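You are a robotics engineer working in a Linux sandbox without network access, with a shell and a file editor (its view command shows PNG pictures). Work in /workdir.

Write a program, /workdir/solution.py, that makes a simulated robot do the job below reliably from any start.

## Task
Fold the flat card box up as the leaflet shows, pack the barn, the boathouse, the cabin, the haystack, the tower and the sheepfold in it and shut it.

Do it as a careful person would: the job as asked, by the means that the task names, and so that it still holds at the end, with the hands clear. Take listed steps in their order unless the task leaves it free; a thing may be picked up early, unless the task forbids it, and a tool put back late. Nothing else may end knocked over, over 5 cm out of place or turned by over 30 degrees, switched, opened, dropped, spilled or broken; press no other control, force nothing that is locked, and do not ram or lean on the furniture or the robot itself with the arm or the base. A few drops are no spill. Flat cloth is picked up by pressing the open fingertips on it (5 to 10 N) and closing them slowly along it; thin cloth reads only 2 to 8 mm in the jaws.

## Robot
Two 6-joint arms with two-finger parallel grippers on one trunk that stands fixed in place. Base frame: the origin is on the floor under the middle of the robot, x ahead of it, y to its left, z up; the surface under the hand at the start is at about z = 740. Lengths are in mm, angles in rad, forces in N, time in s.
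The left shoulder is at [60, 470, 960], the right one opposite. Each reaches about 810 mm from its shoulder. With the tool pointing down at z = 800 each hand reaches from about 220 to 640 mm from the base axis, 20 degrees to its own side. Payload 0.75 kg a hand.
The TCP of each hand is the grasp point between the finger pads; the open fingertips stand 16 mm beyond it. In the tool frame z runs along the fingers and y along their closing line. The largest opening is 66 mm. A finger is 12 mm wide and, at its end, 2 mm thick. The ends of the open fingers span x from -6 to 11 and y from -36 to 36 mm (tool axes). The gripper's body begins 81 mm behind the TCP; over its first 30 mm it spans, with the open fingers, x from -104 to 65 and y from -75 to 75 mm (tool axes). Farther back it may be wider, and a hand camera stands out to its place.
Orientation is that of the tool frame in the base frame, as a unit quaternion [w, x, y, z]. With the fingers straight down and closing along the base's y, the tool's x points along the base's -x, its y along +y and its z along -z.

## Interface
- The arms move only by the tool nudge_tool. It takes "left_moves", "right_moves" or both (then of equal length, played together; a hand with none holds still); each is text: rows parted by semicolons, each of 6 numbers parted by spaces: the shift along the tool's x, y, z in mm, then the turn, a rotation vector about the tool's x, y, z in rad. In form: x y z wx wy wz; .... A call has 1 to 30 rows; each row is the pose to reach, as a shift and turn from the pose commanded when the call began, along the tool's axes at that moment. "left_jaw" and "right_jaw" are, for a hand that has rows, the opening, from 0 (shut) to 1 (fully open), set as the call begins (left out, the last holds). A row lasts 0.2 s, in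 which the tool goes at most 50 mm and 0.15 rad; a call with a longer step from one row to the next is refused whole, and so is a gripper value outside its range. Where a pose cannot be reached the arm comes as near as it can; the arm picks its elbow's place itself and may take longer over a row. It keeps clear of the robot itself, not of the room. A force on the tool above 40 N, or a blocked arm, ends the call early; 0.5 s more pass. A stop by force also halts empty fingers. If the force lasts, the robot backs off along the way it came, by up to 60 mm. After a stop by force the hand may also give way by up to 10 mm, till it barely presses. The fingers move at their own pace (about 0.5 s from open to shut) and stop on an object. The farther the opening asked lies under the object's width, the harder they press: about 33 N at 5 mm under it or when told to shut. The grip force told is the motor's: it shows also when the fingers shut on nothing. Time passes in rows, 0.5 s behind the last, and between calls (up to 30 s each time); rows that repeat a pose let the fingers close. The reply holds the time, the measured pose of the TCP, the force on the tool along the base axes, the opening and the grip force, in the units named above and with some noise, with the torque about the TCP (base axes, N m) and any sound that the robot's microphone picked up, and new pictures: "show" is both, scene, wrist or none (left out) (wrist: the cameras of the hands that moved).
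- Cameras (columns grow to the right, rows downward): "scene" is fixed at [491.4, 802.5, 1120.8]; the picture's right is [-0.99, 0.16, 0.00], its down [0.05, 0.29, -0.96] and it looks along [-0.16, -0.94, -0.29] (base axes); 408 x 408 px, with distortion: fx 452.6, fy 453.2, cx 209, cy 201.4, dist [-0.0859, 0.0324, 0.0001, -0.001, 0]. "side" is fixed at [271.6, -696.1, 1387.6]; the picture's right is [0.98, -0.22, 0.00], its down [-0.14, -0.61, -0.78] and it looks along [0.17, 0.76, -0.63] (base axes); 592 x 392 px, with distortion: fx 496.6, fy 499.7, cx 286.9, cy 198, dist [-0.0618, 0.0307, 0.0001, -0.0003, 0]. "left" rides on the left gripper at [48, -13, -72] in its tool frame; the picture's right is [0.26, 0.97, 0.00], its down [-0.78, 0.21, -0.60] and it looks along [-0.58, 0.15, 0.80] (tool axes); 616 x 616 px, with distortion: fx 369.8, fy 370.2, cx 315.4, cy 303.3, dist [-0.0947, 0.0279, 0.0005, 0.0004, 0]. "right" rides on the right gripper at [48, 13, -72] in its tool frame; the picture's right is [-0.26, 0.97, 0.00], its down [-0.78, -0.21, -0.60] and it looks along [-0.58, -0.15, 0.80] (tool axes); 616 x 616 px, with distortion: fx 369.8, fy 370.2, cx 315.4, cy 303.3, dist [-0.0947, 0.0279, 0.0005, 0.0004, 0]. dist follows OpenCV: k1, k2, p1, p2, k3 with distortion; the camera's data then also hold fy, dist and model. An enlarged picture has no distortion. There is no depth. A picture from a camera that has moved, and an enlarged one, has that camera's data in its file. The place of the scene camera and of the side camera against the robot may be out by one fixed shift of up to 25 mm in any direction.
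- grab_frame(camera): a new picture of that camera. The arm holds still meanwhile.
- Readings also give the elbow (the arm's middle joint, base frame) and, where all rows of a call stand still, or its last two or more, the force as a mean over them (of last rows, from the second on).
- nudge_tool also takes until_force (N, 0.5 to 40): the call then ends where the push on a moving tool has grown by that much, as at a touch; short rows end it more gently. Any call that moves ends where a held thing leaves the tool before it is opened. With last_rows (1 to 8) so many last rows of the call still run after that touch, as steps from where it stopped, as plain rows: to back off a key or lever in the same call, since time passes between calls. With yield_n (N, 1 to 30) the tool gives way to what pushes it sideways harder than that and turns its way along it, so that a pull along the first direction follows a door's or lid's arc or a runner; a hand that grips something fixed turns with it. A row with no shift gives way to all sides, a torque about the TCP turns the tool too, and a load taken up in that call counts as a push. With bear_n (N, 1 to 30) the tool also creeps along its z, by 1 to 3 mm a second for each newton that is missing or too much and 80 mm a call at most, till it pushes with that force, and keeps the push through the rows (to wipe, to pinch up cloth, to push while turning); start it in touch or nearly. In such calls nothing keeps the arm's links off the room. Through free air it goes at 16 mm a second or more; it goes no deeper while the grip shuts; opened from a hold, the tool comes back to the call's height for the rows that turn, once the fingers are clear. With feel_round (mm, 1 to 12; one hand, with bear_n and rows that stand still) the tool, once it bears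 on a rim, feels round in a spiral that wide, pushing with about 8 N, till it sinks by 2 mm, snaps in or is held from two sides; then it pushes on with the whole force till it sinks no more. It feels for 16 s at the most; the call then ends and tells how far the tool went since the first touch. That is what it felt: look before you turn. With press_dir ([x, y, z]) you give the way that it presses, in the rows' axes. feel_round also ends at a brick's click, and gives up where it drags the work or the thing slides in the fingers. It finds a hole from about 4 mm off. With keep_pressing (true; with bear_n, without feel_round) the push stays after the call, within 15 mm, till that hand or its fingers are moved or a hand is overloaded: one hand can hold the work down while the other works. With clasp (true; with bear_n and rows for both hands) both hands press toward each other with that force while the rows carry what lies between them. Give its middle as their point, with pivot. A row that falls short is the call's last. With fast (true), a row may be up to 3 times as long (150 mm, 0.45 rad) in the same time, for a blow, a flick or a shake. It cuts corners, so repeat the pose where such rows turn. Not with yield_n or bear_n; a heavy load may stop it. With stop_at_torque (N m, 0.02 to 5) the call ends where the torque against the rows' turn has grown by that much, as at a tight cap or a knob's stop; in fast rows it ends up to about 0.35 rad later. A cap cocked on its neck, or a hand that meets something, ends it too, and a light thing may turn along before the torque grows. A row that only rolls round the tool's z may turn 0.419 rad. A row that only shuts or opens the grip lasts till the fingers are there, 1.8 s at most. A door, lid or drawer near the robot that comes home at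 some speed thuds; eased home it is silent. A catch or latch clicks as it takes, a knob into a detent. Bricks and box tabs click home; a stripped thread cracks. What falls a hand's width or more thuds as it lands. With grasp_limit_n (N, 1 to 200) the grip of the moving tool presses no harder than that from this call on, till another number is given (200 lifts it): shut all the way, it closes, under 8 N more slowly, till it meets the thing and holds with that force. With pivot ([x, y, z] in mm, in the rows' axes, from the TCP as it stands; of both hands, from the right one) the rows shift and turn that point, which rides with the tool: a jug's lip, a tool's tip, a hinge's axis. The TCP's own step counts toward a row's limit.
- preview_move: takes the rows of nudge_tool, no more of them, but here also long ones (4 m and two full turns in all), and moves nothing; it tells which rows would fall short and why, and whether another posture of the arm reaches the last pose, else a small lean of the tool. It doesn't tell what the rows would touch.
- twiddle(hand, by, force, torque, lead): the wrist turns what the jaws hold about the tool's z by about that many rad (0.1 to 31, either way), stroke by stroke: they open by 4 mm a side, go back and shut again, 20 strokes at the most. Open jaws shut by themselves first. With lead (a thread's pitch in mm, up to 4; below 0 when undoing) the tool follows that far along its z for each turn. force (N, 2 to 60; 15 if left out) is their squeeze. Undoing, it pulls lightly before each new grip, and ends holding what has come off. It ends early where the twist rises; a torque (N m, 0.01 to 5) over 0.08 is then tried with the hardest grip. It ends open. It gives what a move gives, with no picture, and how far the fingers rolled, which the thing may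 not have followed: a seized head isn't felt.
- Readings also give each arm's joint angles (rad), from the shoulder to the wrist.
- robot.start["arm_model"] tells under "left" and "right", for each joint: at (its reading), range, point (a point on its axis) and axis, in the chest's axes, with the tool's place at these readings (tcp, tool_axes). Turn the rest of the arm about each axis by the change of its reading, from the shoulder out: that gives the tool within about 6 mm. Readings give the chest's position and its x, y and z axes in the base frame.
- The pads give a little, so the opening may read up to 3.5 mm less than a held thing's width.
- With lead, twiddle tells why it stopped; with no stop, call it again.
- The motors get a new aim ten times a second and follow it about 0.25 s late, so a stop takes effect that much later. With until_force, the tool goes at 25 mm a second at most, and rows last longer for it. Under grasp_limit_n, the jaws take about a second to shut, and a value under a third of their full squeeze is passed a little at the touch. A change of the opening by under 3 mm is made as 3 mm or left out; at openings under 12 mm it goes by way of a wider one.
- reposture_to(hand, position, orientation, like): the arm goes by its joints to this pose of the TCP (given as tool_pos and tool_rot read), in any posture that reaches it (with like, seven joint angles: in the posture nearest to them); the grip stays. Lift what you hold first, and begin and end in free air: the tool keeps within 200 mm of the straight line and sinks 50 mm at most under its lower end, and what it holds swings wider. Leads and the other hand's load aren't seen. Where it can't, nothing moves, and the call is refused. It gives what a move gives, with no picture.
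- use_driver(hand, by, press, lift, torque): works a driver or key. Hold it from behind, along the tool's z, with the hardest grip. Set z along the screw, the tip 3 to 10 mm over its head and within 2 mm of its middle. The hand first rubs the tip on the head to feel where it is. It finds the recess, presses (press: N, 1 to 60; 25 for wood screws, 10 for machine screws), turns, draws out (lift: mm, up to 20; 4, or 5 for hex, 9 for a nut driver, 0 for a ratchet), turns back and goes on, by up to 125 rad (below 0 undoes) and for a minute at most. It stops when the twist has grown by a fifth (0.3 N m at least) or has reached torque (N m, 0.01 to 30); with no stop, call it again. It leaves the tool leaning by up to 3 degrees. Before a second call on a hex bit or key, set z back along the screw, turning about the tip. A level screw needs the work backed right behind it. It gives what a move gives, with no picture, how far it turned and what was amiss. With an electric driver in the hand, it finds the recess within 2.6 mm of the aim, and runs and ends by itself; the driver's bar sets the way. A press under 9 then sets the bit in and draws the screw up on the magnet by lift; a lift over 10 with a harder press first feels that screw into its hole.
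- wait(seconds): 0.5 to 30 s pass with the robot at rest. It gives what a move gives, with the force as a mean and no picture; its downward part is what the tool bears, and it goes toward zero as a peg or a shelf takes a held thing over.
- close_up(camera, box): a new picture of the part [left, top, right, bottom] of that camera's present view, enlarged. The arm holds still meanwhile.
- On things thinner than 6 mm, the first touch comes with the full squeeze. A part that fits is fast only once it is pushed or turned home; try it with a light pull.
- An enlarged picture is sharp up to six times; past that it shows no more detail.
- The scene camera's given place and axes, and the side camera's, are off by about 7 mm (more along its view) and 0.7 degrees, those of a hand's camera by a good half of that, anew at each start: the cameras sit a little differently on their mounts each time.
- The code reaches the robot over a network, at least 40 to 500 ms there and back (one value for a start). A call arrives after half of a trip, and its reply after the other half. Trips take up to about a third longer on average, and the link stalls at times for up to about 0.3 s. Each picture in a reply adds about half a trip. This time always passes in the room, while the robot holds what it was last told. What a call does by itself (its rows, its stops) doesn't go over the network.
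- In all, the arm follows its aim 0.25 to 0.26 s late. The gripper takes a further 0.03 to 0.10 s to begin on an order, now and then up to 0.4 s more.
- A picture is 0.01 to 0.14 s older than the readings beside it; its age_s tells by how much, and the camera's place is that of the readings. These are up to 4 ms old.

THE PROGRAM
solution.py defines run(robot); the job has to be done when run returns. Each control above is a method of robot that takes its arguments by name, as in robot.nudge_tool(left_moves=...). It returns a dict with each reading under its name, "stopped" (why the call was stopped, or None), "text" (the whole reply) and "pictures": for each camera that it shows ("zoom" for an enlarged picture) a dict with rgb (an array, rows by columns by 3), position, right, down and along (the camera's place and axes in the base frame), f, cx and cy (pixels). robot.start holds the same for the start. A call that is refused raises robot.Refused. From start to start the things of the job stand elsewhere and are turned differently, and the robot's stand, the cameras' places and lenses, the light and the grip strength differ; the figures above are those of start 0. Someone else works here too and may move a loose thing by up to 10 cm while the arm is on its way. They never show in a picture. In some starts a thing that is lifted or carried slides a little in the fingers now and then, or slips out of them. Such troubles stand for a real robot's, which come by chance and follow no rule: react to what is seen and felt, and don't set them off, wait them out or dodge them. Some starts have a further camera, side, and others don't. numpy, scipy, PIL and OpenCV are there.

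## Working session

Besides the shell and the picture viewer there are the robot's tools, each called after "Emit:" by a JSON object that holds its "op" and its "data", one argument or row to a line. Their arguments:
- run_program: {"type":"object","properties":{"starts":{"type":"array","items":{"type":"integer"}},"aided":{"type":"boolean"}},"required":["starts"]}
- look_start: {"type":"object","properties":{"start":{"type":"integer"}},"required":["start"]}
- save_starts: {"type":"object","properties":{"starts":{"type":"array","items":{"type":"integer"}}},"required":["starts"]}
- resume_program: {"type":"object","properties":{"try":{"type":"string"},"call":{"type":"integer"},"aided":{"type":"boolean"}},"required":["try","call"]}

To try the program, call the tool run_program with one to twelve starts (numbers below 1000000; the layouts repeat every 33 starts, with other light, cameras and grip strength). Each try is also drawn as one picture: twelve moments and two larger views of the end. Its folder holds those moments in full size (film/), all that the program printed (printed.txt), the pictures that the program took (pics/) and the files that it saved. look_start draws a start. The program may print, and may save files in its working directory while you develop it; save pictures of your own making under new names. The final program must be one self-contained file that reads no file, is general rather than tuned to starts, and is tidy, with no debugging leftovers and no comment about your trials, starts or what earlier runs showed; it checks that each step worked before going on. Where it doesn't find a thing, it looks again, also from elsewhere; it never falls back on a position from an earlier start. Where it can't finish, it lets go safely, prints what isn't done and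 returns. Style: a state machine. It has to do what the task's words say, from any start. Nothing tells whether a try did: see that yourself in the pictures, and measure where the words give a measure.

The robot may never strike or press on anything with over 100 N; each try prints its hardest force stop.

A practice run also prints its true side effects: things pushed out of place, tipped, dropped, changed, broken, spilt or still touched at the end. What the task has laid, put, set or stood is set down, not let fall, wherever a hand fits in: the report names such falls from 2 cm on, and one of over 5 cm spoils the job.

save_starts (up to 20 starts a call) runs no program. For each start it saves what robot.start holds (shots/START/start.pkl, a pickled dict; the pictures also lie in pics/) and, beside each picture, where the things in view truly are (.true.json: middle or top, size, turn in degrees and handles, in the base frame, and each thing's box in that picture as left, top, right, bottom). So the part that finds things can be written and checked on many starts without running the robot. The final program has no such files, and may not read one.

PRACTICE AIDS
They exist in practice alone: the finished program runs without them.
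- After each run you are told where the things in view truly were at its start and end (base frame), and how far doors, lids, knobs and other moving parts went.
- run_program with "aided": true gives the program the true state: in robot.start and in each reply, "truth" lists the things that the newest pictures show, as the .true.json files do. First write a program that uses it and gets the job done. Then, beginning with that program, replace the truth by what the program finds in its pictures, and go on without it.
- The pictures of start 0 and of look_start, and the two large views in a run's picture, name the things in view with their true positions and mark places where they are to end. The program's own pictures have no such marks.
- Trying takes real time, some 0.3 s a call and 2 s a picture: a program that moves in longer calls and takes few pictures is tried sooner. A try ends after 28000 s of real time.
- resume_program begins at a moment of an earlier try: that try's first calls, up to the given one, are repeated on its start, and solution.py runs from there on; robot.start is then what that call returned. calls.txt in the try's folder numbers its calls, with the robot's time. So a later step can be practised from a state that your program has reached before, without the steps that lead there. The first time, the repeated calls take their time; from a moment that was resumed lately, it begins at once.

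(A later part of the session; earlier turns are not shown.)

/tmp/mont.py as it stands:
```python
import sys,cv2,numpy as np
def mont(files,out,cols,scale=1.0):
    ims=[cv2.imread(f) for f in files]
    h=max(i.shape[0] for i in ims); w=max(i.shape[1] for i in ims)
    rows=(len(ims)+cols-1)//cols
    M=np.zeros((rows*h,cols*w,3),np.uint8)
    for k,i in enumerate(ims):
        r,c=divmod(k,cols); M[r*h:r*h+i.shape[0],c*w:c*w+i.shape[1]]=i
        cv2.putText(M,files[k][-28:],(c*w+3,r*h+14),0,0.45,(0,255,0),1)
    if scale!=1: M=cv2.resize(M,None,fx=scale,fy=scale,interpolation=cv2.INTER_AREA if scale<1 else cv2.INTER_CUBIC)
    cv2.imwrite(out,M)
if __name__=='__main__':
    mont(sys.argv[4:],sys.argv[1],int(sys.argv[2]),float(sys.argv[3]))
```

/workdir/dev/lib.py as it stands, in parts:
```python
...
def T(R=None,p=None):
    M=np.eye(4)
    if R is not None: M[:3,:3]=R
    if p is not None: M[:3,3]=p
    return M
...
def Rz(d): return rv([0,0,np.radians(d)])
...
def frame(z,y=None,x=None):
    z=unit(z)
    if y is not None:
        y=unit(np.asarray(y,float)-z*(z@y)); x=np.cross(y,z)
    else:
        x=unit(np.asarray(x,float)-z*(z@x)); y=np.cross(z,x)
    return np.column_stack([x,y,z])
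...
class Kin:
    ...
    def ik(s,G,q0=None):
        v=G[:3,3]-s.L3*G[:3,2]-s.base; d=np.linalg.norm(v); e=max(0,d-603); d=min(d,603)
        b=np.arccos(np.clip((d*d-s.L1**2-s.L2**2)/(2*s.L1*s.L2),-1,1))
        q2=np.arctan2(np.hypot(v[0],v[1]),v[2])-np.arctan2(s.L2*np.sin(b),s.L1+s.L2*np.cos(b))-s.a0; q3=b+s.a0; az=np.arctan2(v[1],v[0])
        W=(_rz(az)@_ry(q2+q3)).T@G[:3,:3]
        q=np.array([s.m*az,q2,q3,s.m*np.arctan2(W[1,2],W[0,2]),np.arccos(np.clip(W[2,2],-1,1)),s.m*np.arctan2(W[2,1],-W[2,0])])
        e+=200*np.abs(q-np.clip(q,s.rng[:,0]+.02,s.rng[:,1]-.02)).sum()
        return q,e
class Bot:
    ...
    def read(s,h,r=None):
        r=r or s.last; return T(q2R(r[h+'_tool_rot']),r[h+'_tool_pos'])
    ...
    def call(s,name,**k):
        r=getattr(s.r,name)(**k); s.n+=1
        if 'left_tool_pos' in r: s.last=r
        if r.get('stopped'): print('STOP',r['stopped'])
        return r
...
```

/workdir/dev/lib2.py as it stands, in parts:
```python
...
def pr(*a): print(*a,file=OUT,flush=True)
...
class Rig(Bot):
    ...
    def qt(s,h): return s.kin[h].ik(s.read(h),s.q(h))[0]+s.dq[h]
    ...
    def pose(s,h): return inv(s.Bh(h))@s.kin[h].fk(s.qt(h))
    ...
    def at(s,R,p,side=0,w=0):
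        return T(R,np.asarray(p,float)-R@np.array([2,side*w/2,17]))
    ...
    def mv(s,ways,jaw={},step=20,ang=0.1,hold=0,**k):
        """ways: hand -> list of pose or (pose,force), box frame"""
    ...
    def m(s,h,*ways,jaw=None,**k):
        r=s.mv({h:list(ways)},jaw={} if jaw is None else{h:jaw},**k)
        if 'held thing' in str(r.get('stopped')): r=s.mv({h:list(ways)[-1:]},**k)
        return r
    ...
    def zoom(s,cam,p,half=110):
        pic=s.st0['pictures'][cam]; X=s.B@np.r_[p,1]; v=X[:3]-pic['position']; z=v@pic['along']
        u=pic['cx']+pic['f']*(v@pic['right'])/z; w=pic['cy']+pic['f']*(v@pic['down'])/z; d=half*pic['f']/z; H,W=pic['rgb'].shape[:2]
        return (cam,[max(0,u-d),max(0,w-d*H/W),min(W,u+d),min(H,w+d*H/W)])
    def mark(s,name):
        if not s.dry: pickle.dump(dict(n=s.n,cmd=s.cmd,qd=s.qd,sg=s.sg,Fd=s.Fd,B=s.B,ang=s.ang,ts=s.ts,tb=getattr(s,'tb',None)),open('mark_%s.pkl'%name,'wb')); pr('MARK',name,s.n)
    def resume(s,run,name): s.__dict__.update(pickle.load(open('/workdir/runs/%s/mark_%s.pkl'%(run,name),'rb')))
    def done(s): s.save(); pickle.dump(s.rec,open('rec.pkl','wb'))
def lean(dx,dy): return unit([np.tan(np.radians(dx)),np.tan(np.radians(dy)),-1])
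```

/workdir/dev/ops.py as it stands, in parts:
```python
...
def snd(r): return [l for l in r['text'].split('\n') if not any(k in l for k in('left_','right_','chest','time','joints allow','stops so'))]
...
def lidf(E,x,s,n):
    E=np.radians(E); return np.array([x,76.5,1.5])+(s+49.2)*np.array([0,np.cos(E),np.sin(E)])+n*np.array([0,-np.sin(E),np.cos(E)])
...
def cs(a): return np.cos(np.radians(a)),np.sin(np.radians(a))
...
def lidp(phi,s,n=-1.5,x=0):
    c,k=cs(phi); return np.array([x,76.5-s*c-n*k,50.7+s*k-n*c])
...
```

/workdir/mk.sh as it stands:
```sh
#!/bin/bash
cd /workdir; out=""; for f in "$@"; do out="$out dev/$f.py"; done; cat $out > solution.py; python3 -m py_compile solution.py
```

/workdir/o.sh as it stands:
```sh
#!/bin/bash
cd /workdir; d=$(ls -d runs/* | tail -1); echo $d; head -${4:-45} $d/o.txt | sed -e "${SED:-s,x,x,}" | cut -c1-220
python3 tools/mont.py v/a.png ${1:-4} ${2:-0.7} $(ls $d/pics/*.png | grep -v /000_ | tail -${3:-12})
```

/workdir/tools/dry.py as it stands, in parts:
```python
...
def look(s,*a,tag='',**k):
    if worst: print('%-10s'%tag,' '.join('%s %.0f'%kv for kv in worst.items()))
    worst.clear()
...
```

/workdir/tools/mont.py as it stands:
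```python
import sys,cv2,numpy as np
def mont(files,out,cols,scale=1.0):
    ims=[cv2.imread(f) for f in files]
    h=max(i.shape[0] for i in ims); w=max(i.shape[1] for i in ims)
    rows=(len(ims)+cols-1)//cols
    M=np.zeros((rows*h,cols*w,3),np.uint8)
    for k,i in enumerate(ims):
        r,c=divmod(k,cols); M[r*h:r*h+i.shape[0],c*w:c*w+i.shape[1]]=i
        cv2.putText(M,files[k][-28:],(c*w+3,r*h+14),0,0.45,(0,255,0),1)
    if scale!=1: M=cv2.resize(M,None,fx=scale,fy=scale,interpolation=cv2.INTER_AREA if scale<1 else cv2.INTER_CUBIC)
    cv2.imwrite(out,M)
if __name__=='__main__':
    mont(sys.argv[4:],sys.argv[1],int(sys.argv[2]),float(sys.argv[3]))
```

View /workdir/v/a.png

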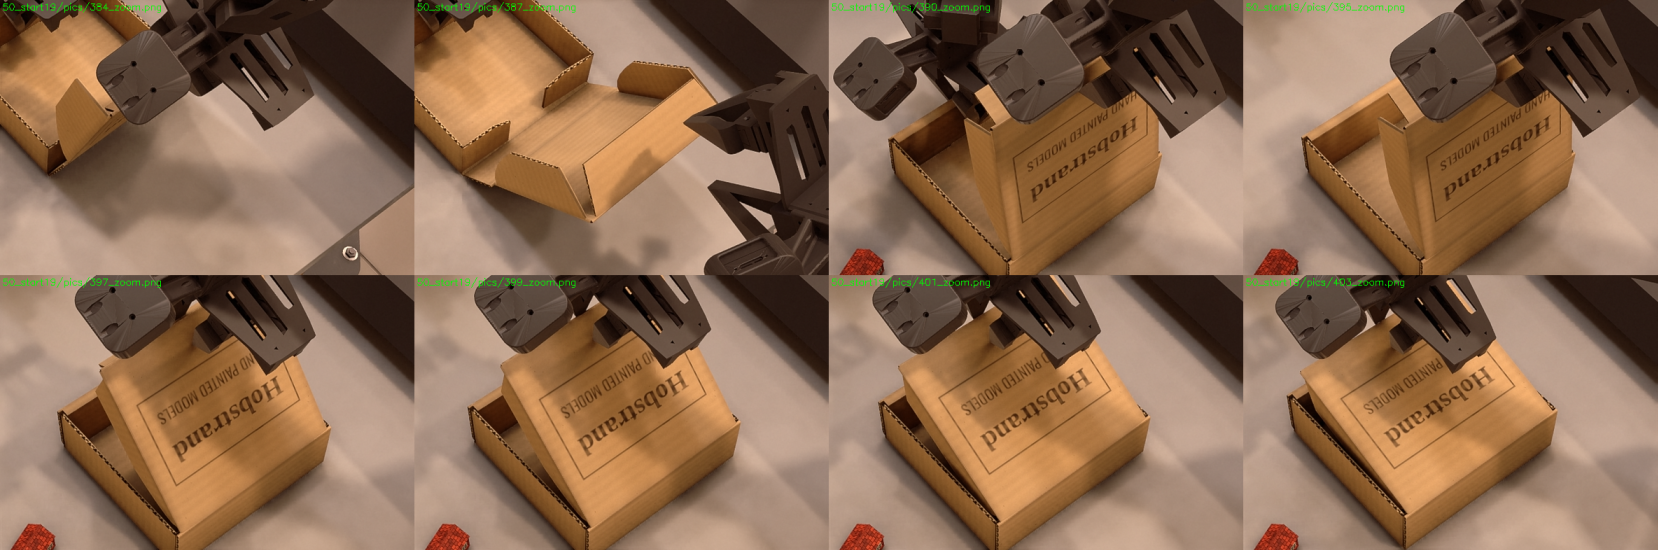

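```bash
cd /workdir; tail -4 runs/050_start19/calls.txt | cut -c1-200; cat > dev/e34.py <<'E'
def run(robot):
    b=Rig(robot); b.B=T(Rz(4.2),[379,-56,740]); b.tb=dict(centre=[379,-56,741],yaw=4,tilt=0); w=22
    Z=b.zoom('side',[0,0,40],140); RA=frame(lean(0,-28),x=(-1,0,0)); sd=int(np.sign(RA[1,1])); b.ts['left']=sd
    A=lambda phi,s,F=0:(b.at(RA,lidp(phi,s),sd,w),[0,0,-F])
    b.look(Z,tag='s',upd=False)
    for ph in(14,9,5):
        r=b.m('left',A(ph,122,1),step=4,hold=2); pr(snd(r)); b.look(Z,tag='phi%d'%ph,upd=False)
    r=b.m('left',A(0,122,3),step=3,hold=3); pr(snd(r)); b.look(Z,tag='0',upd=False)
    r=b.m('left',A(0,122,12),step=3,hold=3); pr(snd(r)); b.look(Z,tag='home',upd=False); b.mark('home')
    r=b.m('left',A(1,122)); pr(snd(r)); r=b.m('left',A(10,122),A(30,133),A(50,150),A(70,190),step=8); pr(snd(r)); b.look(Z,tag='rel'); b.call('wait',seconds=8); b.look(Z,tag='rel')
    b.done()
E
./mk.sh lib model lib2 ops e34; python3 tools/dry.py | tail -8
```

```text
338 702.1 s nudge_tool
339 702.4 s close_up
340 704.6 s nudge_tool
341 705.0 s close_up
phi14      hands 6 plate 148 table 132 reach 28 q5 20 q5lo 54 q46 122
phi9       hands 7 plate 145 table 122 reach 27 q5 51 q5lo 53 q46 122
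phi5       hands 10 plate 142 table 113 reach 27 q5 52 q5lo 52 q46 122
0          hands 13 plate 139 table 103 reach 27 q5 53 q5lo 51 q46 122
home       hands 19 plate 139 table 103 reach 27 q5 54 q5lo 51 q46 122
rel        hands 1 plate 139 table 103 reach 26 q5 38 q5lo 51 q46 120
```

Emit:
{"op": "resume_program", "data": {
  "try": "050_start19",
  "call": 341,
  "aided": true
}}

```text
start 19: the program ran to its end; ended at 736 s after 16 calls; force stops 0; side effects: none; picture: runs/051_start19/film.png
truly, at the start (base frame, mm): flat card box middle [369.0, -51.0, 741.0], turned 2.0 degrees; barn middle [539.0, -30.0, 752.0], turned 32.0 degrees; flat card box inside top [369.0, -49.0, 743.0], turned 2.0 degrees; boathouse middle [575.0, 189.0, 752.0], turned -65.0 degrees; cabin middle [493.0, -312.0, 751.0], turned 58.0 degrees; haystack middle [578.0, 82.0, 752.0], turned -3.0 degrees; tower middle [577.0, -117.0, 751.0], turned 35.0 degrees; sheepfold middle [568.0, 28.0, 748.0], turned -149.0 degrees; flat card box wall top middle [373.0, -180.0, 741.0], turned to -0.0 degrees (shut 90.0, open 0.0); flat card box front wall middle [372.0, -152.0, 741.0], turned to -0.0 degrees (shut 90.0, open 0.0); flat card box inner wall middle [373.0, -208.0, 741.0], turned to 0.0 degrees (shut 90.0, open 0.0); flat card box right front ear middle [478.0, -150.0, 741.0], turned to -0.0 degrees (shut 90.0, open 0.0); flat card box left front ear middle [266.0, -156.0, 741.0], turned to -0.0 degrees (shut 90.0, open 0.0); flat card box lid middle [363.0, 146.0, 741.0], turned to 0.0 degrees (shut 90.0, open 0.0); flat card box left lid wing middle [267.0, 147.0, 741.0], turned to 0.0 degrees (shut 90.0, open 0.0); flat card box back wall middle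 [366.0, 50.0, 741.0], turned to -0.0 degrees (shut 90.0, open 0.0)
truly, at the end (base frame, mm): flat card box middle [378.0, -56.0, 742.0], turned 4.0 degrees; barn middle [546.0, -29.0, 752.0], turned 27.0 degrees; flat card box inside top [378.0, -55.0, 743.0], turned 4.0 degrees; boathouse middle [575.0, 189.0, 752.0], turned -65.0 degrees; cabin middle [493.0, -312.0, 751.0], turned 58.0 degrees; haystack middle [578.0, 82.0, 752.0], turned -3.0 degrees; tower middle [577.0, -117.0, 751.0], turned 35.0 degrees; sheepfold middle [568.0, 28.0, 748.0], turned -149.0 degrees; flat card box lid flap middle [375.0, -9.0, 909.0], turned to 95.5 degrees (shut 90.0, open 0.0); flat card box lid middle [372.0, 30.0, 848.0], turned to 55.7 degrees (shut 90.0, open 0.0); flat card box left lid wing middle [298.0, 6.0, 846.0], turned to 94.9 degrees (shut 90.0, open 0.0); flat card box right lid wing middle [448.0, 17.0, 846.0], turned to 97.8 degrees (shut 90.0, open 0.0); green lead middle [323.0, -408.0, 742.0]; flat card box wall top middle [383.0, -130.0, 790.0], turned to 92.1 degrees (shut 90.0, open 0.0); flat card box front wall middle [384.0, -133.0, 766.0], turned to 89.4 degrees (shut 90.0, open 0.0); flat card box inner wall middle [383.0, -126.0, 766.0], turned to 87.1 degrees (shut 90.0, open 0.0)
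truly, parts that move: flat card box wall top turns from 90 (shut) to 0 (open) degrees: -0 at the start, -0 to 93.6 on the way, 92.1 at the end; flat card box front wall turns from 90 (shut) to 0 (open) degrees: -0 at the start, -0 to 90.3 on the way, 89.4 at the end; flat card box inner wall turns from 90 (shut) to 0 (open) degrees: 0 at the start, 0 to 87.1 on the way, 87.1 at the end; flat card box right front ear turns from 90 (shut) to 0 (open) degrees: -0 at the start, -0 to 89.8 on the way, 89.6 at the end; flat card box left front ear turns from 90 (shut) to 0 (open) degrees: -0 at the start, -0 to 89.8 on the way, 89.6 at the end; flat card box lid turns from 90 (shut) to 0 (open) degrees: 0 at the start, 0 to 94.2 on the way, 55.7 at the end; flat card box left lid wing turns from 90 (shut) to 0 (open) degrees: 0 at the start, 0 to 161.5 on the way, 94.9 at the end; flat card box back wall turns from 90 (shut) to 0 (open) degrees: -0 at the start, -0 to 90.5 on the way, 90.5 at the end
```

```bash
cd /workdir; ./o.sh 4 0.7 8 40
```

```text
runs/051_start19
s FW=89 IW=87 LF=97 LLW=95 RFE=90 RLW=98 WT=92 lid=72 | box 379 -56 4.2  |L 2 -41 88 f -1 4 1 |R -3 -247 99 f 2 1 -1
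[]
phi14 FW=89 IW=87 LF=97 LFE=90 LLW=95 RFE=90 WT=92 lid=81 | box 379 -56 3.9  |L -5 -34 65 f 0 -0 -1 |R -3 -247 99 f 1 1 -1
[]
phi9 FW=89 IW=87 LF=97 LFE=90 LLW=95 RFE=90 WT=92 lid=85 | box 379 -56 3.9  |L -1 -41 60 f -4 6 2 |R -3 -247 100 f 2 0 -2
[]
phi5 FW=89 IW=87 LF=97 LFE=90 LLW=95 RFE=90 WT=92 lid=89 | box 379 -56 3.9  |L -2 -43 52 f -2 4 0 |R -3 -247 100 f 1 0 -1
[]
0 FW=89 IW=87 LF=97 LFE=90 LLW=95 RFE=90 WT=92 lid=92 | box 379 -56 3.9  |L -2 -45 45 f 0 2 9 |R -3 -247 100 f 1 1 -1
[]
home FW=89 IW=87 LF=98 LFE=90 LLW=95 RFE=90 WT=92 lid=92 | box 379 -56 3.9  |L -2 -45 45 f 1 0 19 |R -3 -247 100 f 1 0 -2
MARK home 11
[]
[]
rel FW=89 IW=87 LF=96 LLW=95 RLW=98 WT=92 lid=56 | box 378 -56 4.1  |L -1 13 223 f 4 -7 0 |R -1 -247 101 f 1 1 -1
rel FW=89 IW=87 LF=96 LLW=95 RLW=98 WT=92 lid=56 | box 378 -56 4.1  |L -1 14 225 f 2 -3 0 |R -1 -247 102 f 1 1 -1
```

View /workdir/v/a.png

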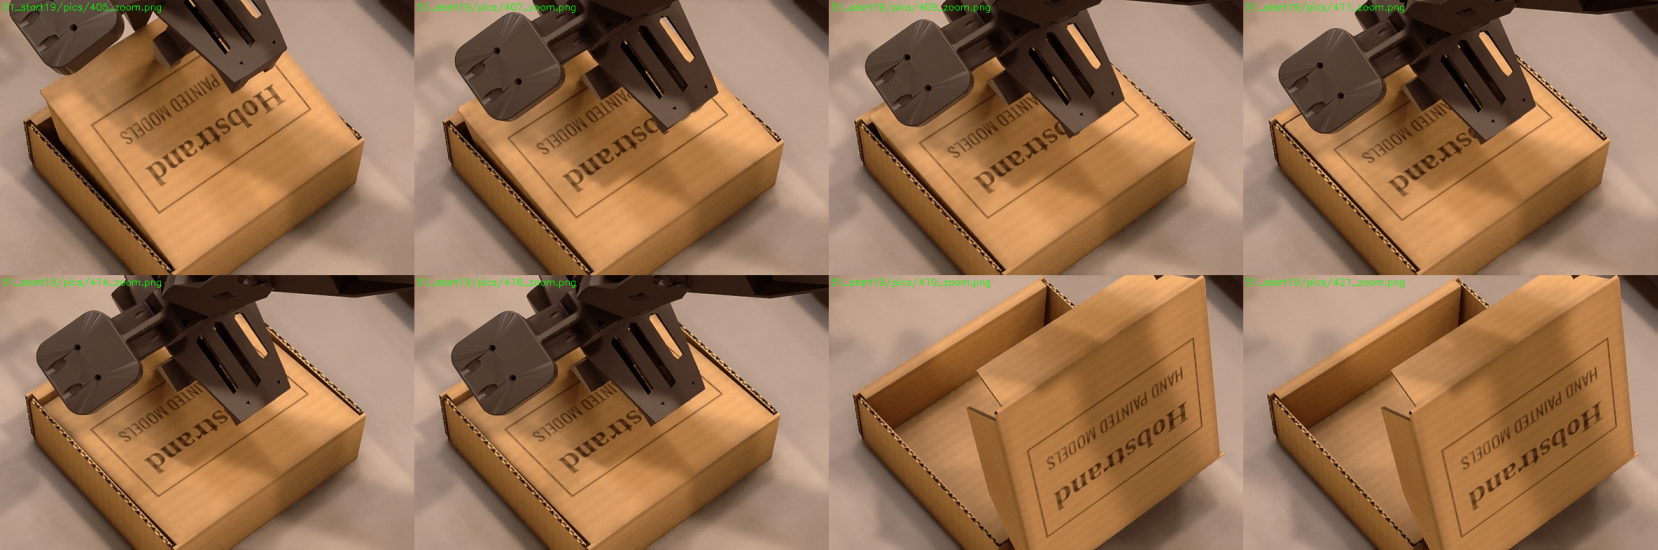

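```bash
cd /workdir
sed -n '296,330p' runs/050_start19/calls.txt | tr '\n' ';'
```

```text
296 619.5 s nudge_tool;297 620.8 s nudge_tool;298 622.6 s nudge_tool;299 624.3 s nudge_tool;300 625.5 s nudge_tool;301 627.8 s nudge_tool;302 633.6 s wait;303 633.9 s close_up;304 636.3 s nudge_tool;305 638.4 s nudge_tool;306 638.7 s close_up;307 640.9 s nudge_tool;308 642.7 s nudge_tool;309 646.0 s nudge_tool;310 649.8 s wait;311 650.1 s close_up;312 652.4 s nudge_tool;313 654.2 s nudge_tool;314 654.5 s close_up;315 659.1 s nudge_tool;316 661.4 s nudge_tool;317 661.7 s close_up;318 664.1 s nudge_tool;319 664.4 s close_up;320 665.8 s nudge_tool;321 668.2 s nudge_tool;322 675.0 s wait;323 675.3 s close_up;324 676.7 s nudge_tool;325 679.3 s nudge_tool;326 679.7 s close_up;327 681.9 s nudge_tool;328 686.5 s nudge_tool;329 686.9 s close_up;330 689.5 s nudge_tool;
```

```bash
cd /workdir; cat >> dev/ops.py <<'E'
def d2(a): return np.array([0,*cs(a)])
def close2(b,Z,F=50,w=36,r=18,Fend=106):
    def toolL(el): return frame(-d2(el),x=(-1,0,0))
    fr=-int(np.sign(toolL(60)[1,1])); b.ts['left']=fr
    def V(E,Fz=0,gap=0):
        crest=lidf(E,0,142.9,0) if E<=90 else lidp(180-E,142.9,0); el=np.clip(E+F/2-90,12,65); k=np.sin(np.radians(el+90-E))/np.sin(np.radians(F))
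        p=crest+np.clip(w*k,6,24)*d2(E+F)+(1.5+gap)*d2(E+F-90); return (b.at(toolL(el),p,fr,w),[0,0,-Fz])
    b.m('left',V(40,0,50),V(40,0,6),jaw=w); b.m('left',*[V(E) for E in(50,60,70,80,90,100)],V(110,2),step=12); b.look(Z,tag='70')
    R=frame([0,0,-1],x=(-1,0,0)); P=b.pose('right'); b.m('right',P); b.m('right',b.at(R,[0,-73.5,18]),jaw=26,hold=1); b.m('right',b.at(R,[0,-75,57]),b.at(R,[0,-200,70]))
    RR=frame(d2(-35),x=(-1,0,0)); b.ts['right']=0; b.m('right',b.at(RR,[0,-150,120]),jaw=0); b.look(Z,tag='free'); b.mark('free')
    b.m('left',V(120,2),V(130,2),V(140,1),step=8); b.look(Z,tag='40')
    S=lambda phi,s,el,w,N=0:(b.at(toolL(el),lidp(phi,s),fr,w),N*d2(-90-phi))
    b.m('left',S(32,146,58,w),step=6); b.m('left',S(30,100,60,62,1),S(28,52,60,62,2),jaw=62,step=12); b.look(Z,tag='slid'); 
    def St(phi,Fy=0,N=3,w=62,zb=36):
        B=np.array([0,78.,zb]); s=np.linspace(20,80,241); A=np.array([lidp(phi,v) for v in s]); A=A[np.argmin(np.abs(np.linalg.norm(A-B,axis=1)-w))]
        el=np.degrees(np.arctan2(B[1]-A[1],A[2]-B[2])); return (b.at(toolL(el),A,fr,w),N*d2(-90-phi)+[0,-Fy,0])
    b.m('left',St(27),step=4); b.look(Z,tag='straddle'); b.mark('straddle')
    def Fp(phi,F,f=0,gap=0): a=180-phi+F; return (b.at(RR,lidp(phi,142.9,0)+r*d2(a)+(1.5+gap)*d2(a-90)),f*d2(a+90))
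    b.m('right',Fp(27,45,0,25),Fp(27,45,0,4),step=10)
    b.mv({'left':[St(27,f) for f in(0,3,6,7)],'right':[Fp(27,a,f) for a,f in((50,1),(70,4),(90,7),(Fend,8))]},step=4,hold=2); b.look(Z,tag='flap')
    b.mv({'left':[St(p,7) for p in(22,17,12)],'right':[Fp(p,Fend,8) for p in(22,17,12)]},step=4,hold=2); b.look(Z,tag='in'); b.mark('in')
    b.mv({'left':[St(12,0)]*2,'right':[Fp(12,Fend,0,4),Fp(12,Fend,0,45)]},step=8); b.look(Z,tag='off')
    r=b.m('left',St(6,0,8),St(0,0,10),step=3,hold=3); pr(snd(r)); b.look(Z,tag='home'); b.mark('home')
    r=b.m('left',St(0,0,0)); P=St(0)[0]; b.m('left',T(None,[0,8,8])@P,T(None,[0,40,70])@P,step=8); b.look(Z,tag='rel'); b.call('wait',seconds=15); b.look(Z,tag='rel')
E
cat > dev/e35.py <<'E'
def run(robot):
    b=Rig(robot); b.resume('050_start19','f2'); b.cmd['left']=b.read('left'); b.qd['left']=b.qt('left'); b.B=T(Rz(4),[379,-32,740])
    if b.dry: b.qd['left']=b.kin['left'].ik(b.B@b.at(frame(-d2(85),x=(-1,0,0)),[0,230,193]))[0]
    Z=b.zoom('side',[0,0,60],160)
    b.m('left',b.at(frame(-d2(60),x=(-1,0,0)),[0,270,200]))
    close2(b,Z)
    b.done()
E
sed -i 's/def close2(b,Z,F=50,w=36,r=18,Fend=106)/def close2(b,Z,F=50,w=36,rr=18,Fend=106)/; s/lidp(phi,142.9,0)+r\*d2(a)+(1.5+gap)/lidp(phi,142.9,0)+rr*d2(a)+(1.5+gap)/' dev/ops.py
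./mk.sh lib model lib2 ops e35; python3 tools/dry.py | tail -18
```

```text
70         hands 44 plate 117 table 77 reach 138 q5 28 q5lo 36 q46 65
free       hands 30 plate 140 table 96 reach 110 q5 47 q5lo 44 q46 100
40         hands 105 plate 174 table 186 reach 50 q5 47 q5lo 38 q46 123
slid       hands 102 plate 132 table 103 reach 57 q5 52 q5lo 33 q46 125
straddle   hands 182 plate 128 table 78 reach 157 q5 75 q5lo 28 q46 112
flap       hands 85 plate 128 table 78 reach 167 q5 50 q5lo 28 q46 91
in         hands 76 plate 129 table 48 reach 130 q5 58 q5lo 28 q46 87
off        hands 83 plate 131 table 45 reach 130 q5 55 q5lo 36 q46 87
home       hands 121 plate 131 table 101 reach 96 q5 56 q5lo 38 q46 126
rel        hands 121 plate 133 table 113 reach 96 q5 51 q5lo 49 q46 126
```

Emit:
{"op": "resume_program", "data": {
  "try": "050_start19",
  "call": 314,
  "aided": true
}}

```text
start 19: the program ran to its end; ended at 727 s after 30 calls; force stops 0; side effects: post box lid is still touched; picture: runs/052_start19/film.png
truly, at the start (base frame, mm): flat card box middle [369.0, -51.0, 741.0], turned 2.0 degrees; barn middle [539.0, -30.0, 752.0], turned 32.0 degrees; flat card box inside top [369.0, -49.0, 743.0], turned 2.0 degrees; boathouse middle [575.0, 189.0, 752.0], turned -65.0 degrees; cabin middle [493.0, -312.0, 751.0], turned 58.0 degrees; haystack middle [578.0, 82.0, 752.0], turned -3.0 degrees; tower middle [577.0, -117.0, 751.0], turned 35.0 degrees; sheepfold middle [568.0, 28.0, 748.0], turned -149.0 degrees; flat card box wall top middle [373.0, -180.0, 741.0], turned to -0.0 degrees (shut 90.0, open 0.0); flat card box front wall middle [372.0, -152.0, 741.0], turned to -0.0 degrees (shut 90.0, open 0.0); flat card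 box inner wall middle [373.0, -208.0, 741.0], turned to 0.0 degrees (shut 90.0, open 0.0); flat card box right front ear middle [478.0, -150.0, 741.0], turned to -0.0 degrees (shut 90.0, open 0.0); flat card box left front ear middle [266.0, -156.0, 741.0], turned to -0.0 degrees (shut 90.0, open 0.0); flat card box lid middle [363.0, 146.0, 741.0], turned to 0.0 degrees (shut 90.0, open 0.0); flat card box left lid wing middle [267.0, 147.0, 741.0], turned to 0.0 degrees (shut 90.0, open 0.0); flat card box back wall middle [366.0, 50.0, 741.0], turned to -0.0 degrees (shut 90.0, open 0.0)
truly, at the end (base frame, mm): flat card box middle [385.0, -87.0, 742.0], turned 5.0 degrees; barn middle [546.0, -29.0, 752.0], turned 27.0 degrees; flat card box inside top [385.0, -85.0, 743.0], turned 5.0 degrees; boathouse middle [575.0, 189.0, 752.0], turned -65.0 degrees; cabin middle [493.0, -312.0, 751.0], turned 58.0 degrees; haystack middle [578.0, 82.0, 752.0], turned -3.0 degrees; tower middle [577.0, -117.0, 751.0], turned 35.0 degrees; sheepfold middle [568.0, 28.0, 748.0], turned -149.0 degrees; flat card box wall top middle [391.0, -160.0, 790.0], turned to 92.1 degrees (shut 90.0, open 0.0); flat card box front wall middle [392.0, -163.0, 766.0], turned to 89.4 degrees (shut 90.0, open 0.0); flat card box inner wall middle [391.0, -156.0, 766.0], turned to 87.1 degrees (shut 90.0, open 0.0); flat card box lid middle [378.0, 6.0, 853.0], turned to 43.8 degrees (shut 90.0, open 0.0); flat card box left front ear middle [339.0, -164.0, 766.0], turned to 89.6 degrees (shut 90.0, open 0.0); flat card box right front ear middle [443.0, -156.0, 766.0], turned to 89.6 degrees (shut 90.0, open 0.0); flat card box lid flap middle [380.0, -19.0, 937.0], turned to 36.5 degrees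 (shut 90.0, open 0.0); flat card box right lid wing middle [454.0, -6.0, 853.0], turned to 97.8 degrees (shut 90.0, open 0.0)
truly, parts that move: flat card box wall top turns from 90 (shut) to 0 (open) degrees: -0 at the start, -0 to 93.6 on the way, 92.1 at the end; flat card box front wall turns from 90 (shut) to 0 (open) degrees: -0 at the start, -0 to 90.3 on the way, 89.4 at the end; flat card box inner wall turns from 90 (shut) to 0 (open) degrees: 0 at the start, 0 to 87.1 on the way, 87.1 at the end; flat card box right front ear turns from 90 (shut) to 0 (open) degrees: -0 at the start, -0 to 89.8 on the way, 89.6 at the end; flat card box left front ear turns from 90 (shut) to 0 (open) degrees: -0 at the start, -0 to 89.8 on the way, 89.6 at the end; flat card box lid turns from 90 (shut) to 0 (open) degrees: 0 at the start, 0 to 73.7 on the way, 43.8 at the end; flat card box left lid wing turns from 90 (shut) to 0 (open) degrees: 0 at the start, 0 to 161.5 on the way, 94.9 at the end; flat card box back wall turns from 90 (shut) to 0 (open) degrees: -0 at the start, -0 to 90.6 on the way, 90.5 at the end
```

```bash
cd /workdir; ./o.sh 4 0.7 12 40
```

```text
runs/052_start19
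70 FW=90 IW=87 LF=46 LFE=90 RFE=90 RS=90 WT=94 lid=17 | box 379 -33 4.0  |L 3 12 201 f -4 4 0 |R -1 -73 7 f -1 -0 10
free FW=89 IW=87 LF=47 LFE=90 LLW=95 RLW=98 WT=92 lid=12 | box 381 -51 3.9  |L 2 29 202 f -2 2 0 |R -2 -130 121 f 0 1 1
MARK free 335
40 FW=89 IW=87 LF=53 LFE=90 LLW=95 RLW=98 WT=92 lid=41 | box 384 -62 4.2  |L 3 -36 156 f -4 5 2 |R -6 -119 121 f -0 0 1
slid BW=90 LBE=93 LF=46 LLW=95 RBE=90 RLW=98 RS=90 lid=60 | box 385 -34 4.0  |L 4 -1 97 f 4 -3 3 |R -9 -147 120 f -0 -0 1
straddle BW=89 LBE=93 LF=46 LLW=95 RBE=90 RLW=98 RS=90 lid=49 | box 385 -34 3.9  |L 6 26 97 f 2 -2 -0 |R -9 -147 120 f 0 -0 0
MARK straddle 342
flap BW=88 FW=89 IW=87 LF=46 RBE=90 RLW=98 WT=92 lid=47 | box 382 -44 4.6  |L 5 32 97 f -1 1 -0 |R -4 -37 100 f -2 -2 2
in BW=90 FW=89 IW=87 LF=31 LFE=90 RFE=90 WT=92 lid=58 | box 381 -52 4.6  |L 5 21 84 f -2 6 6 |R -4 -46 67 f -1 -3 1
MARK in 347
off BW=91 FW=89 IW=87 LF=36 LFE=90 RBE=90 WT=92 lid=62 | box 382 -52 4.5  |L 4 20 79 f -4 5 6 |R -3 -106 58 f 3 2 -4
[]
home BW=90 FW=89 IW=87 LBE=93 LF=36 RBE=90 WT=92 lid=74 | box 382 -52 4.5  |L 5 15 67 f -3 2 15 |R -3 -106 59 f 2 2 -3
MARK home 351
rel FW=89 IW=87 LF=36 LFE=90 RFE=90 RLW=98 WT=92 lid=44 | box 385 -87 5.1  |L 6 92 135 f 3 -5 -1 |R -5 -72 59 f 1 2 -2
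rel FW=89 IW=87 LF=36 LFE=90 RFE=90 RLW=98 WT=92 lid=44 | box 385 -87 5.1  |L 6 94 137 f 2 -2 -1 |R -4 -72 62 f 1 0 -1
```

View /workdir/v/a.png

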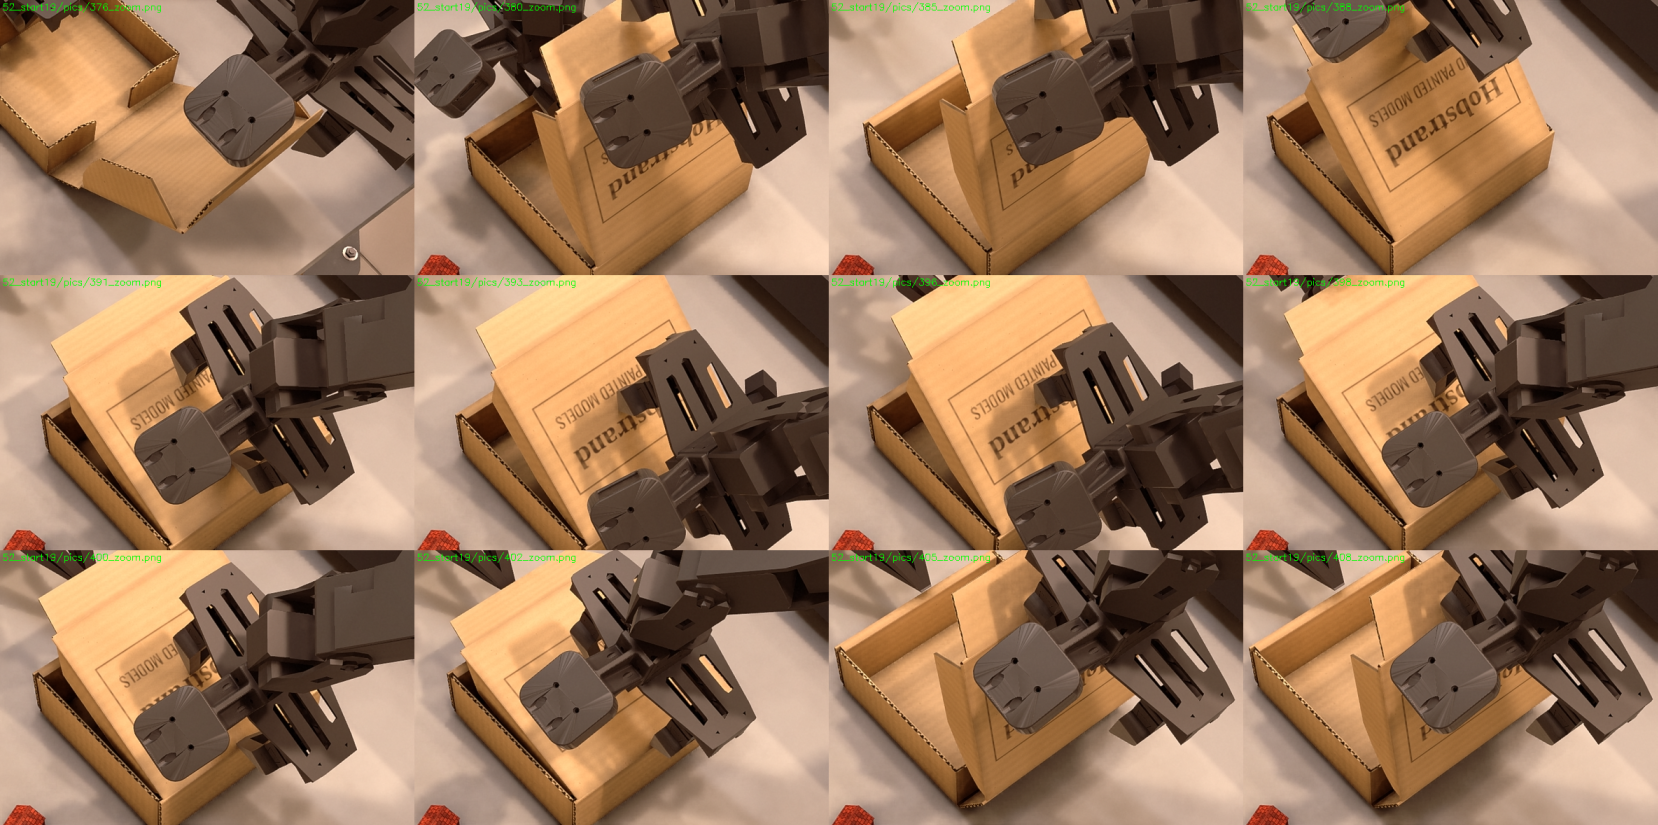

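```bash
cd /workdir; cat >> dev/ops.py <<'E'
def toolyz(el): return frame(-d2(el),x=(-1,0,0))
def close3(b,Z,Fend=110,rr=19):
    fr=-int(np.sign(toolyz(60)[1,1])); b.ts['left']=fr; w=62
    R=frame([0,0,-1],x=(-1,0,0)); P=b.pose('right'); b.m('right',P); b.m('right',b.at(R,[0,-73.5,18]),jaw=26,hold=1); b.m('right',b.at(R,[0,-75,62]))
    RR=toolyz(148); rs=int(np.sign(RR[1,1])); b.ts['right']=rs; H=lambda y,z:b.at(RR,[0,y,z],rs,24)
    b.m('right',H(-76,72),H(-73,58),jaw=24); b.m('right',H(-73,53),step=3); b.frozen=True; b.m('right',(H(-73,52.5),[0,0,-18])); b.frozen=False; b.look(Z,tag='hold')
    def St(phi,Fy=0,N=3,zb=36,yb=78.):
        B=np.array([0,yb,zb]); s=np.linspace(20,80,241); A=np.array([lidp(phi,v) for v in s]); A=A[np.argmin(np.abs(np.linalg.norm(A-B,axis=1)-w))]
        el=np.degrees(np.arctan2(B[1]-A[1],A[2]-B[2])); return (b.at(toolyz(el),A,fr,w),N*d2(-90-phi)+[0,-Fy,0])
    L=lambda E,s,el,n=-1.5:(b.at(toolyz(el),lidf(E,0,s,n) if E<=90 else lidp(180-E,s,n),fr,w),(2.5 if n>-2 else 0)*d2(E+90))
    b.m('left',L(42,190,25,-70),L(42,85,20,-25),jaw=w); b.m('left',*[L(E,s,el) for E,s,el in((45,80,20),(55,72,20),(65,65,20),(78,58,20),(90,54,22),(105,52,27),(120,50,33),(135,49,40))],St(30,yb=80),step=9); b.m('left',St(30),hold=2); b.look(Z,tag='straddle',upd=False); b.mark('straddle')
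    b.m('right',H(-73,53)); b.m('right',H(-76,57),H(-125,70),step=12); b.look(Z,tag='free',upd=False)
    def V(phi,F,w,f=0,gap=0,back=0):
        crest=lidp(phi,142.9,0); a=180-phi+F; B=crest+rr*d2(a)+1.5*d2(a-90); s=np.linspace(60,143,333); A=np.array([lidp(phi,v) for v in s]); A=A[np.argmin(np.abs(np.linalg.norm(A-B,axis=1)-w))]
        el=90+np.degrees(np.arctan2(A[2]-B[2],A[1]-B[1])); return (b.at(toolyz(el),A+gap*d2(el),rs,w),f*d2(a+90)+1.2*(gap==0)*d2(-90-phi))
    b.m('right',b.at(toolyz(125),[0,-125,165]),V(30,46,38,0,25),jaw=38); b.m('right',V(30,48,38),V(23,52,38,1),step=5); b.look(Z,tag='V',upd=False); b.mark('V')
    for F,w_,f in((72,34,4),(92,30,7),(Fend,26,8)):
        b.mv({'left':[St(30,f,0)],'right':[V(23,F,w_,f)]},jaw={'right':w_},step=3,hold=2); b.look(Z,tag='F%d'%F,upd=False)
    b.mv({'left':[St(30,8,0)]*2,'right':[V(p,Fend,26,8) for p in(17,11)]},step=4,hold=2); b.look(Z,tag='in',upd=False); b.mark('in')
    A=lambda phi,F=0:(b.at(toolyz(122),lidp(phi,122),rs,52),[0,0,-F])
    b.mv({'left':[St(30,1,0)],'right':[A(11,1)]},jaw={'right':52},hold=2); b.look(Z,tag='off',upd=False)
    r=b.m('right',A(5,3),A(0,4),step=3,hold=3); pr(snd(r)); b.look(Z,tag='home',upd=False); r=b.m('right',A(0,12),hold=3); pr(snd(r)); b.look(Z,tag='home',upd=False); b.mark('home')
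    P=St(30)[0]; b.m('left',T(None,[0,10,5])@P,T(None,[0,50,70])@P,step=10); b.m('right',A(0)); b.m('right',A(4),T(None,[0,-90,80])@A(4)[0],step=8); b.look(Z,tag='rel'); b.call('wait',seconds=20); b.look(Z,tag='rel')
E
sed -i "s/close2(b,Z)/close3(b,Z)/" dev/e35.py; ./mk.sh lib model lib2 ops e35; python3 tools/dry.py | tail -18
```

```text
hold       hands 207 plate 140 table 22 reach 110 q5 41 q5lo 38 q46 83
straddle   hands 107 plate 108 table 4 reach 173 q5 39 q5lo 28 q46 60
free       hands 107 plate 146 table 22 reach 216 q5 50 q5lo 51 q46 83
V          hands 23 plate 151 table 65 reach 53 q5 20 q5lo 48 q46 94
F72        hands 36 plate 128 table 73 reach 107 q5 44 q5lo 28 q46 104
F92        hands 54 plate 128 table 73 reach 130 q5 54 q5lo 28 q46 104
F110       hands 64 plate 128 table 73 reach 148 q5 60 q5lo 28 q46 104
in         hands 65 plate 128 table 73 reach 159 q5 63 q5lo 28 q46 104
off        hands 72 plate 128 table 73 reach 174 q5 68 q5lo 28 q46 104
home       hands 73 plate 145 table 71 reach 181 q5 68 q5lo 35 q46 125
home       hands 78 plate 145 table 71 reach 182 q5 70 q5lo 35 q46 125
rel        hands 83 plate 128 table 71 reach 177 q5 57 q5lo 29 q46 104
```

```bash
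cd /workdir; sed -i "s/L(42,85,20,-25),jaw=w/L(42,100,25,-25),jaw=w/; s/((45,80,20),(55,72,20),(65,65,20),(78,58,20),(90,54,22),(105,52,27)/((45,92,25),(55,80,25),(65,70,25),(78,60,25),(90,54,25),(105,52,28)/" dev/ops.py; ./mk.sh lib model lib2 ops e35; python3 tools/dry.py | head -3
```

```text
hold       hands 207 plate 140 table 22 reach 110 q5 41 q5lo 38 q46 83
straddle   hands 107 plate 108 table 25 reach 173 q5 39 q5lo 28 q46 62
free       hands 107 plate 146 table 22 reach 216 q5 50 q5lo 51 q46 83
```

Emit:
{"op": "resume_program", "data": {
  "try": "050_start19",
  "call": 314,
  "aided": true
}}

```text
start 19: the program ran to its end; ended at 743 s after 38 calls; force stops 0; side effects: none; picture: runs/053_start19/film.png
truly, at the start (base frame, mm): flat card box middle [369.0, -51.0, 741.0], turned 2.0 degrees; barn middle [539.0, -30.0, 752.0], turned 32.0 degrees; flat card box inside top [369.0, -49.0, 743.0], turned 2.0 degrees; boathouse middle [575.0, 189.0, 752.0], turned -65.0 degrees; cabin middle [493.0, -312.0, 751.0], turned 58.0 degrees; haystack middle [578.0, 82.0, 752.0], turned -3.0 degrees; tower middle [577.0, -117.0, 751.0], turned 35.0 degrees; sheepfold middle [568.0, 28.0, 748.0], turned -149.0 degrees; flat card box wall top middle [373.0, -180.0, 741.0], turned to -0.0 degrees (shut 90.0, open 0.0); flat card box front wall middle [372.0, -152.0, 741.0], turned to -0.0 degrees (shut 90.0, open 0.0); flat card box inner wall middle [373.0, -208.0, 741.0], turned to 0.0 degrees (shut 90.0, open 0.0); flat card box right front ear middle [478.0, -150.0, 741.0], turned to -0.0 degrees (shut 90.0, open 0.0); flat card box left front ear middle [266.0, -156.0, 741.0], turned to -0.0 degrees (shut 90.0, open 0.0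); flat card box lid middle [363.0, 146.0, 741.0], turned to 0.0 degrees (shut 90.0, open 0.0); flat card box left lid wing middle [267.0, 147.0, 741.0], turned to 0.0 degrees (shut 90.0, open 0.0); flat card box back wall middle [366.0, 50.0, 741.0], turned to -0.0 degrees (shut 90.0, open 0.0)
truly, at the end (base frame, mm): flat card box middle [376.0, -76.0, 742.0], turned 4.0 degrees; barn middle [546.0, -29.0, 752.0], turned 27.0 degrees; flat card box inside top [376.0, -74.0, 743.0], turned 4.0 degrees; boathouse middle [575.0, 189.0, 752.0], turned -65.0 degrees; cabin middle [493.0, -312.0, 751.0], turned 58.0 degrees; haystack middle [578.0, 82.0, 752.0], turned -3.0 degrees; tower middle [577.0, -117.0, 751.0], turned 35.0 degrees; sheepfold middle [568.0, 28.0, 748.0], turned -149.0 degrees; flat card box lid flap middle [380.0, -138.0, 810.0], turned to 89.5 degrees (shut 90.0, open 0.0); flat card box wall top middle [381.0, -149.0, 790.0], turned to 95.1 degrees (shut 90.0, open 0.0); flat card box front wall middle [381.0, -152.0, 766.0], turned to 89.4 degrees (shut 90.0, open 0.0); flat card box inner wall middle [380.0, -145.0, 766.0], turned to 84.1 degrees (shut 90.0, open 0.0); flat card box back wall middle [371.0, 3.0, 766.0], turned to 85.9 degrees (shut 90.0, open 0.0); flat card box lid middle [375.0, -64.0, 810.0], turned to 78.2 degrees (shut 90.0, open 0.0); flat card box right back ear middle [425.0, 1.0, 766.0], turned to 89.4 degrees (shut 90.0, open 0.0); flat card box left back ear middle [317.0, -6.0, 766.0], turned to 89.4 degrees (shut 90.0, open 0.0)
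truly, parts that move: flat card box wall top turns from 90 (shut) to 0 (open) degrees: -0 at the start, -0 to 95.3 on the way, 95.1 at the end; flat card box front wall turns from 90 (shut) to 0 (open) degrees: -0 at the start, -0 to 90.2 on the way, 89.4 at the end; flat card box inner wall turns from 90 (shut) to 0 (open) degrees: 0 at the start, 0 to 87.1 on the way, 84.1 at the end; flat card box right front ear turns from 90 (shut) to 0 (open) degrees: -0 at the start, -0 to -0 on the way, -0 at the end; flat card box left front ear turns from 90 (shut) to 0 (open) degrees: -0 at the start, -0 to -0 on the way, -0 at the end; flat card box lid turns from 90 (shut) to 0 (open) degrees: 0 at the start, 0 to 82.6 on the way, 78.2 at the end; flat card box left lid wing turns from 90 (shut) to 0 (open) degrees: 0 at the start, 0 to 94.9 on the way, 94.7 at the end; flat card box back wall turns from 90 (shut) to 0 (open) degrees: -0 at the start, -0 to 90.7 on the way, 85.9 at the end
```

```bash
cd /workdir; ./o.sh 4 0.7 12 40
```

```text
runs/053_start19
hold FW=89 IW=87 LBE=94 LF=44 LS=90 RBE=89 RS=90 WT=92 | box 378 -32 3.9  |L 2 258 218 f 2 -0 -1 |R 1 -71 52 f 4 2 14
straddle BW=91 FW=89 IW=87 LBE=96 RBE=95 RLW=98 WT=92 lid=47 | box 378 -32 3.8  |L 9 32 91 f -1 6 7 |R 1 -72 52 f 3 1 18
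MARK straddle 338
free BW=91 FW=89 IW=87 LBE=96 RBE=95 RLW=98 WT=92 lid=47 | box 378 -32 4.0  |L 6 31 89 f 1 1 3 |R -1 -123 69 f 3 1 -3
V BW=90 FW=89 IW=87 LBE=94 LF=50 RBE=90 WT=92 lid=68 | box 378 -32 3.8  |L 4 32 86 f 0 1 0 |R 0 -35 98 f 4 3 1
MARK V 344
F72 BW=90 FW=89 IW=87 LBE=94 LF=63 RBE=90 WT=92 lid=70 | box 378 -32 3.7  |L 4 31 86 f 0 4 2 |R -0 -37 97 f 4 0 1
F92 BW=90 FW=89 IW=87 LBE=94 LF=98 RBE=90 WT=92 lid=69 | box 378 -32 3.4  |L 4 31 86 f -1 8 2 |R -1 -34 100 f 5 -2 2
F110 BW=89 FW=89 IW=87 LBE=94 LF=129 RBE=90 WT=92 lid=64 | box 378 -32 3.3  |L 1 30 86 f -1 5 0 |R -4 -27 104 f 3 -1 1
in BW=90 FW=89 IW=87 LBE=94 LF=135 RBE=90 WT=92 lid=75 | box 378 -32 4.2  |L -0 29 86 f -1 3 0 |R -3 -34 81 f -0 -2 2
MARK in 352
off BW=88 FW=89 IW=87 LBE=94 LF=96 RBE=90 WT=92 lid=76 | box 378 -32 4.1  |L 4 31 86 f 1 -1 0 |R -2 -40 80 f -1 1 -1
[]
home BW=86 FW=89 IW=84 LBE=89 LF=105 RBE=89 WT=95 lid=82 | box 378 -32 4.5 t1 |L 4 31 86 f -0 0 0 |R 3 -36 74 f -2 3 23
[]
home BW=86 FW=89 IW=84 LBE=89 LF=105 RBE=89 WT=95 lid=82 | box 378 -32 4.3 t2 |L 4 31 85 f 0 -0 0 |R 3 -37 73 f 0 6 32
MARK home 358
rel BW=86 FW=89 IW=84 LBE=89 LF=90 RBE=89 WT=95 lid=78 | box 376 -76 3.6  |L 8 125 159 f 2 -2 -1 |R 4 -92 140 f 3 2 -1
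rel BW=86 FW=89 IW=84 LBE=89 LF=90 RBE=89 WT=95 lid=78 | box 376 -76 3.6  |L 8 126 163 f 1 -1 -1 |R 3 -93 142 f 1 0 -1
```

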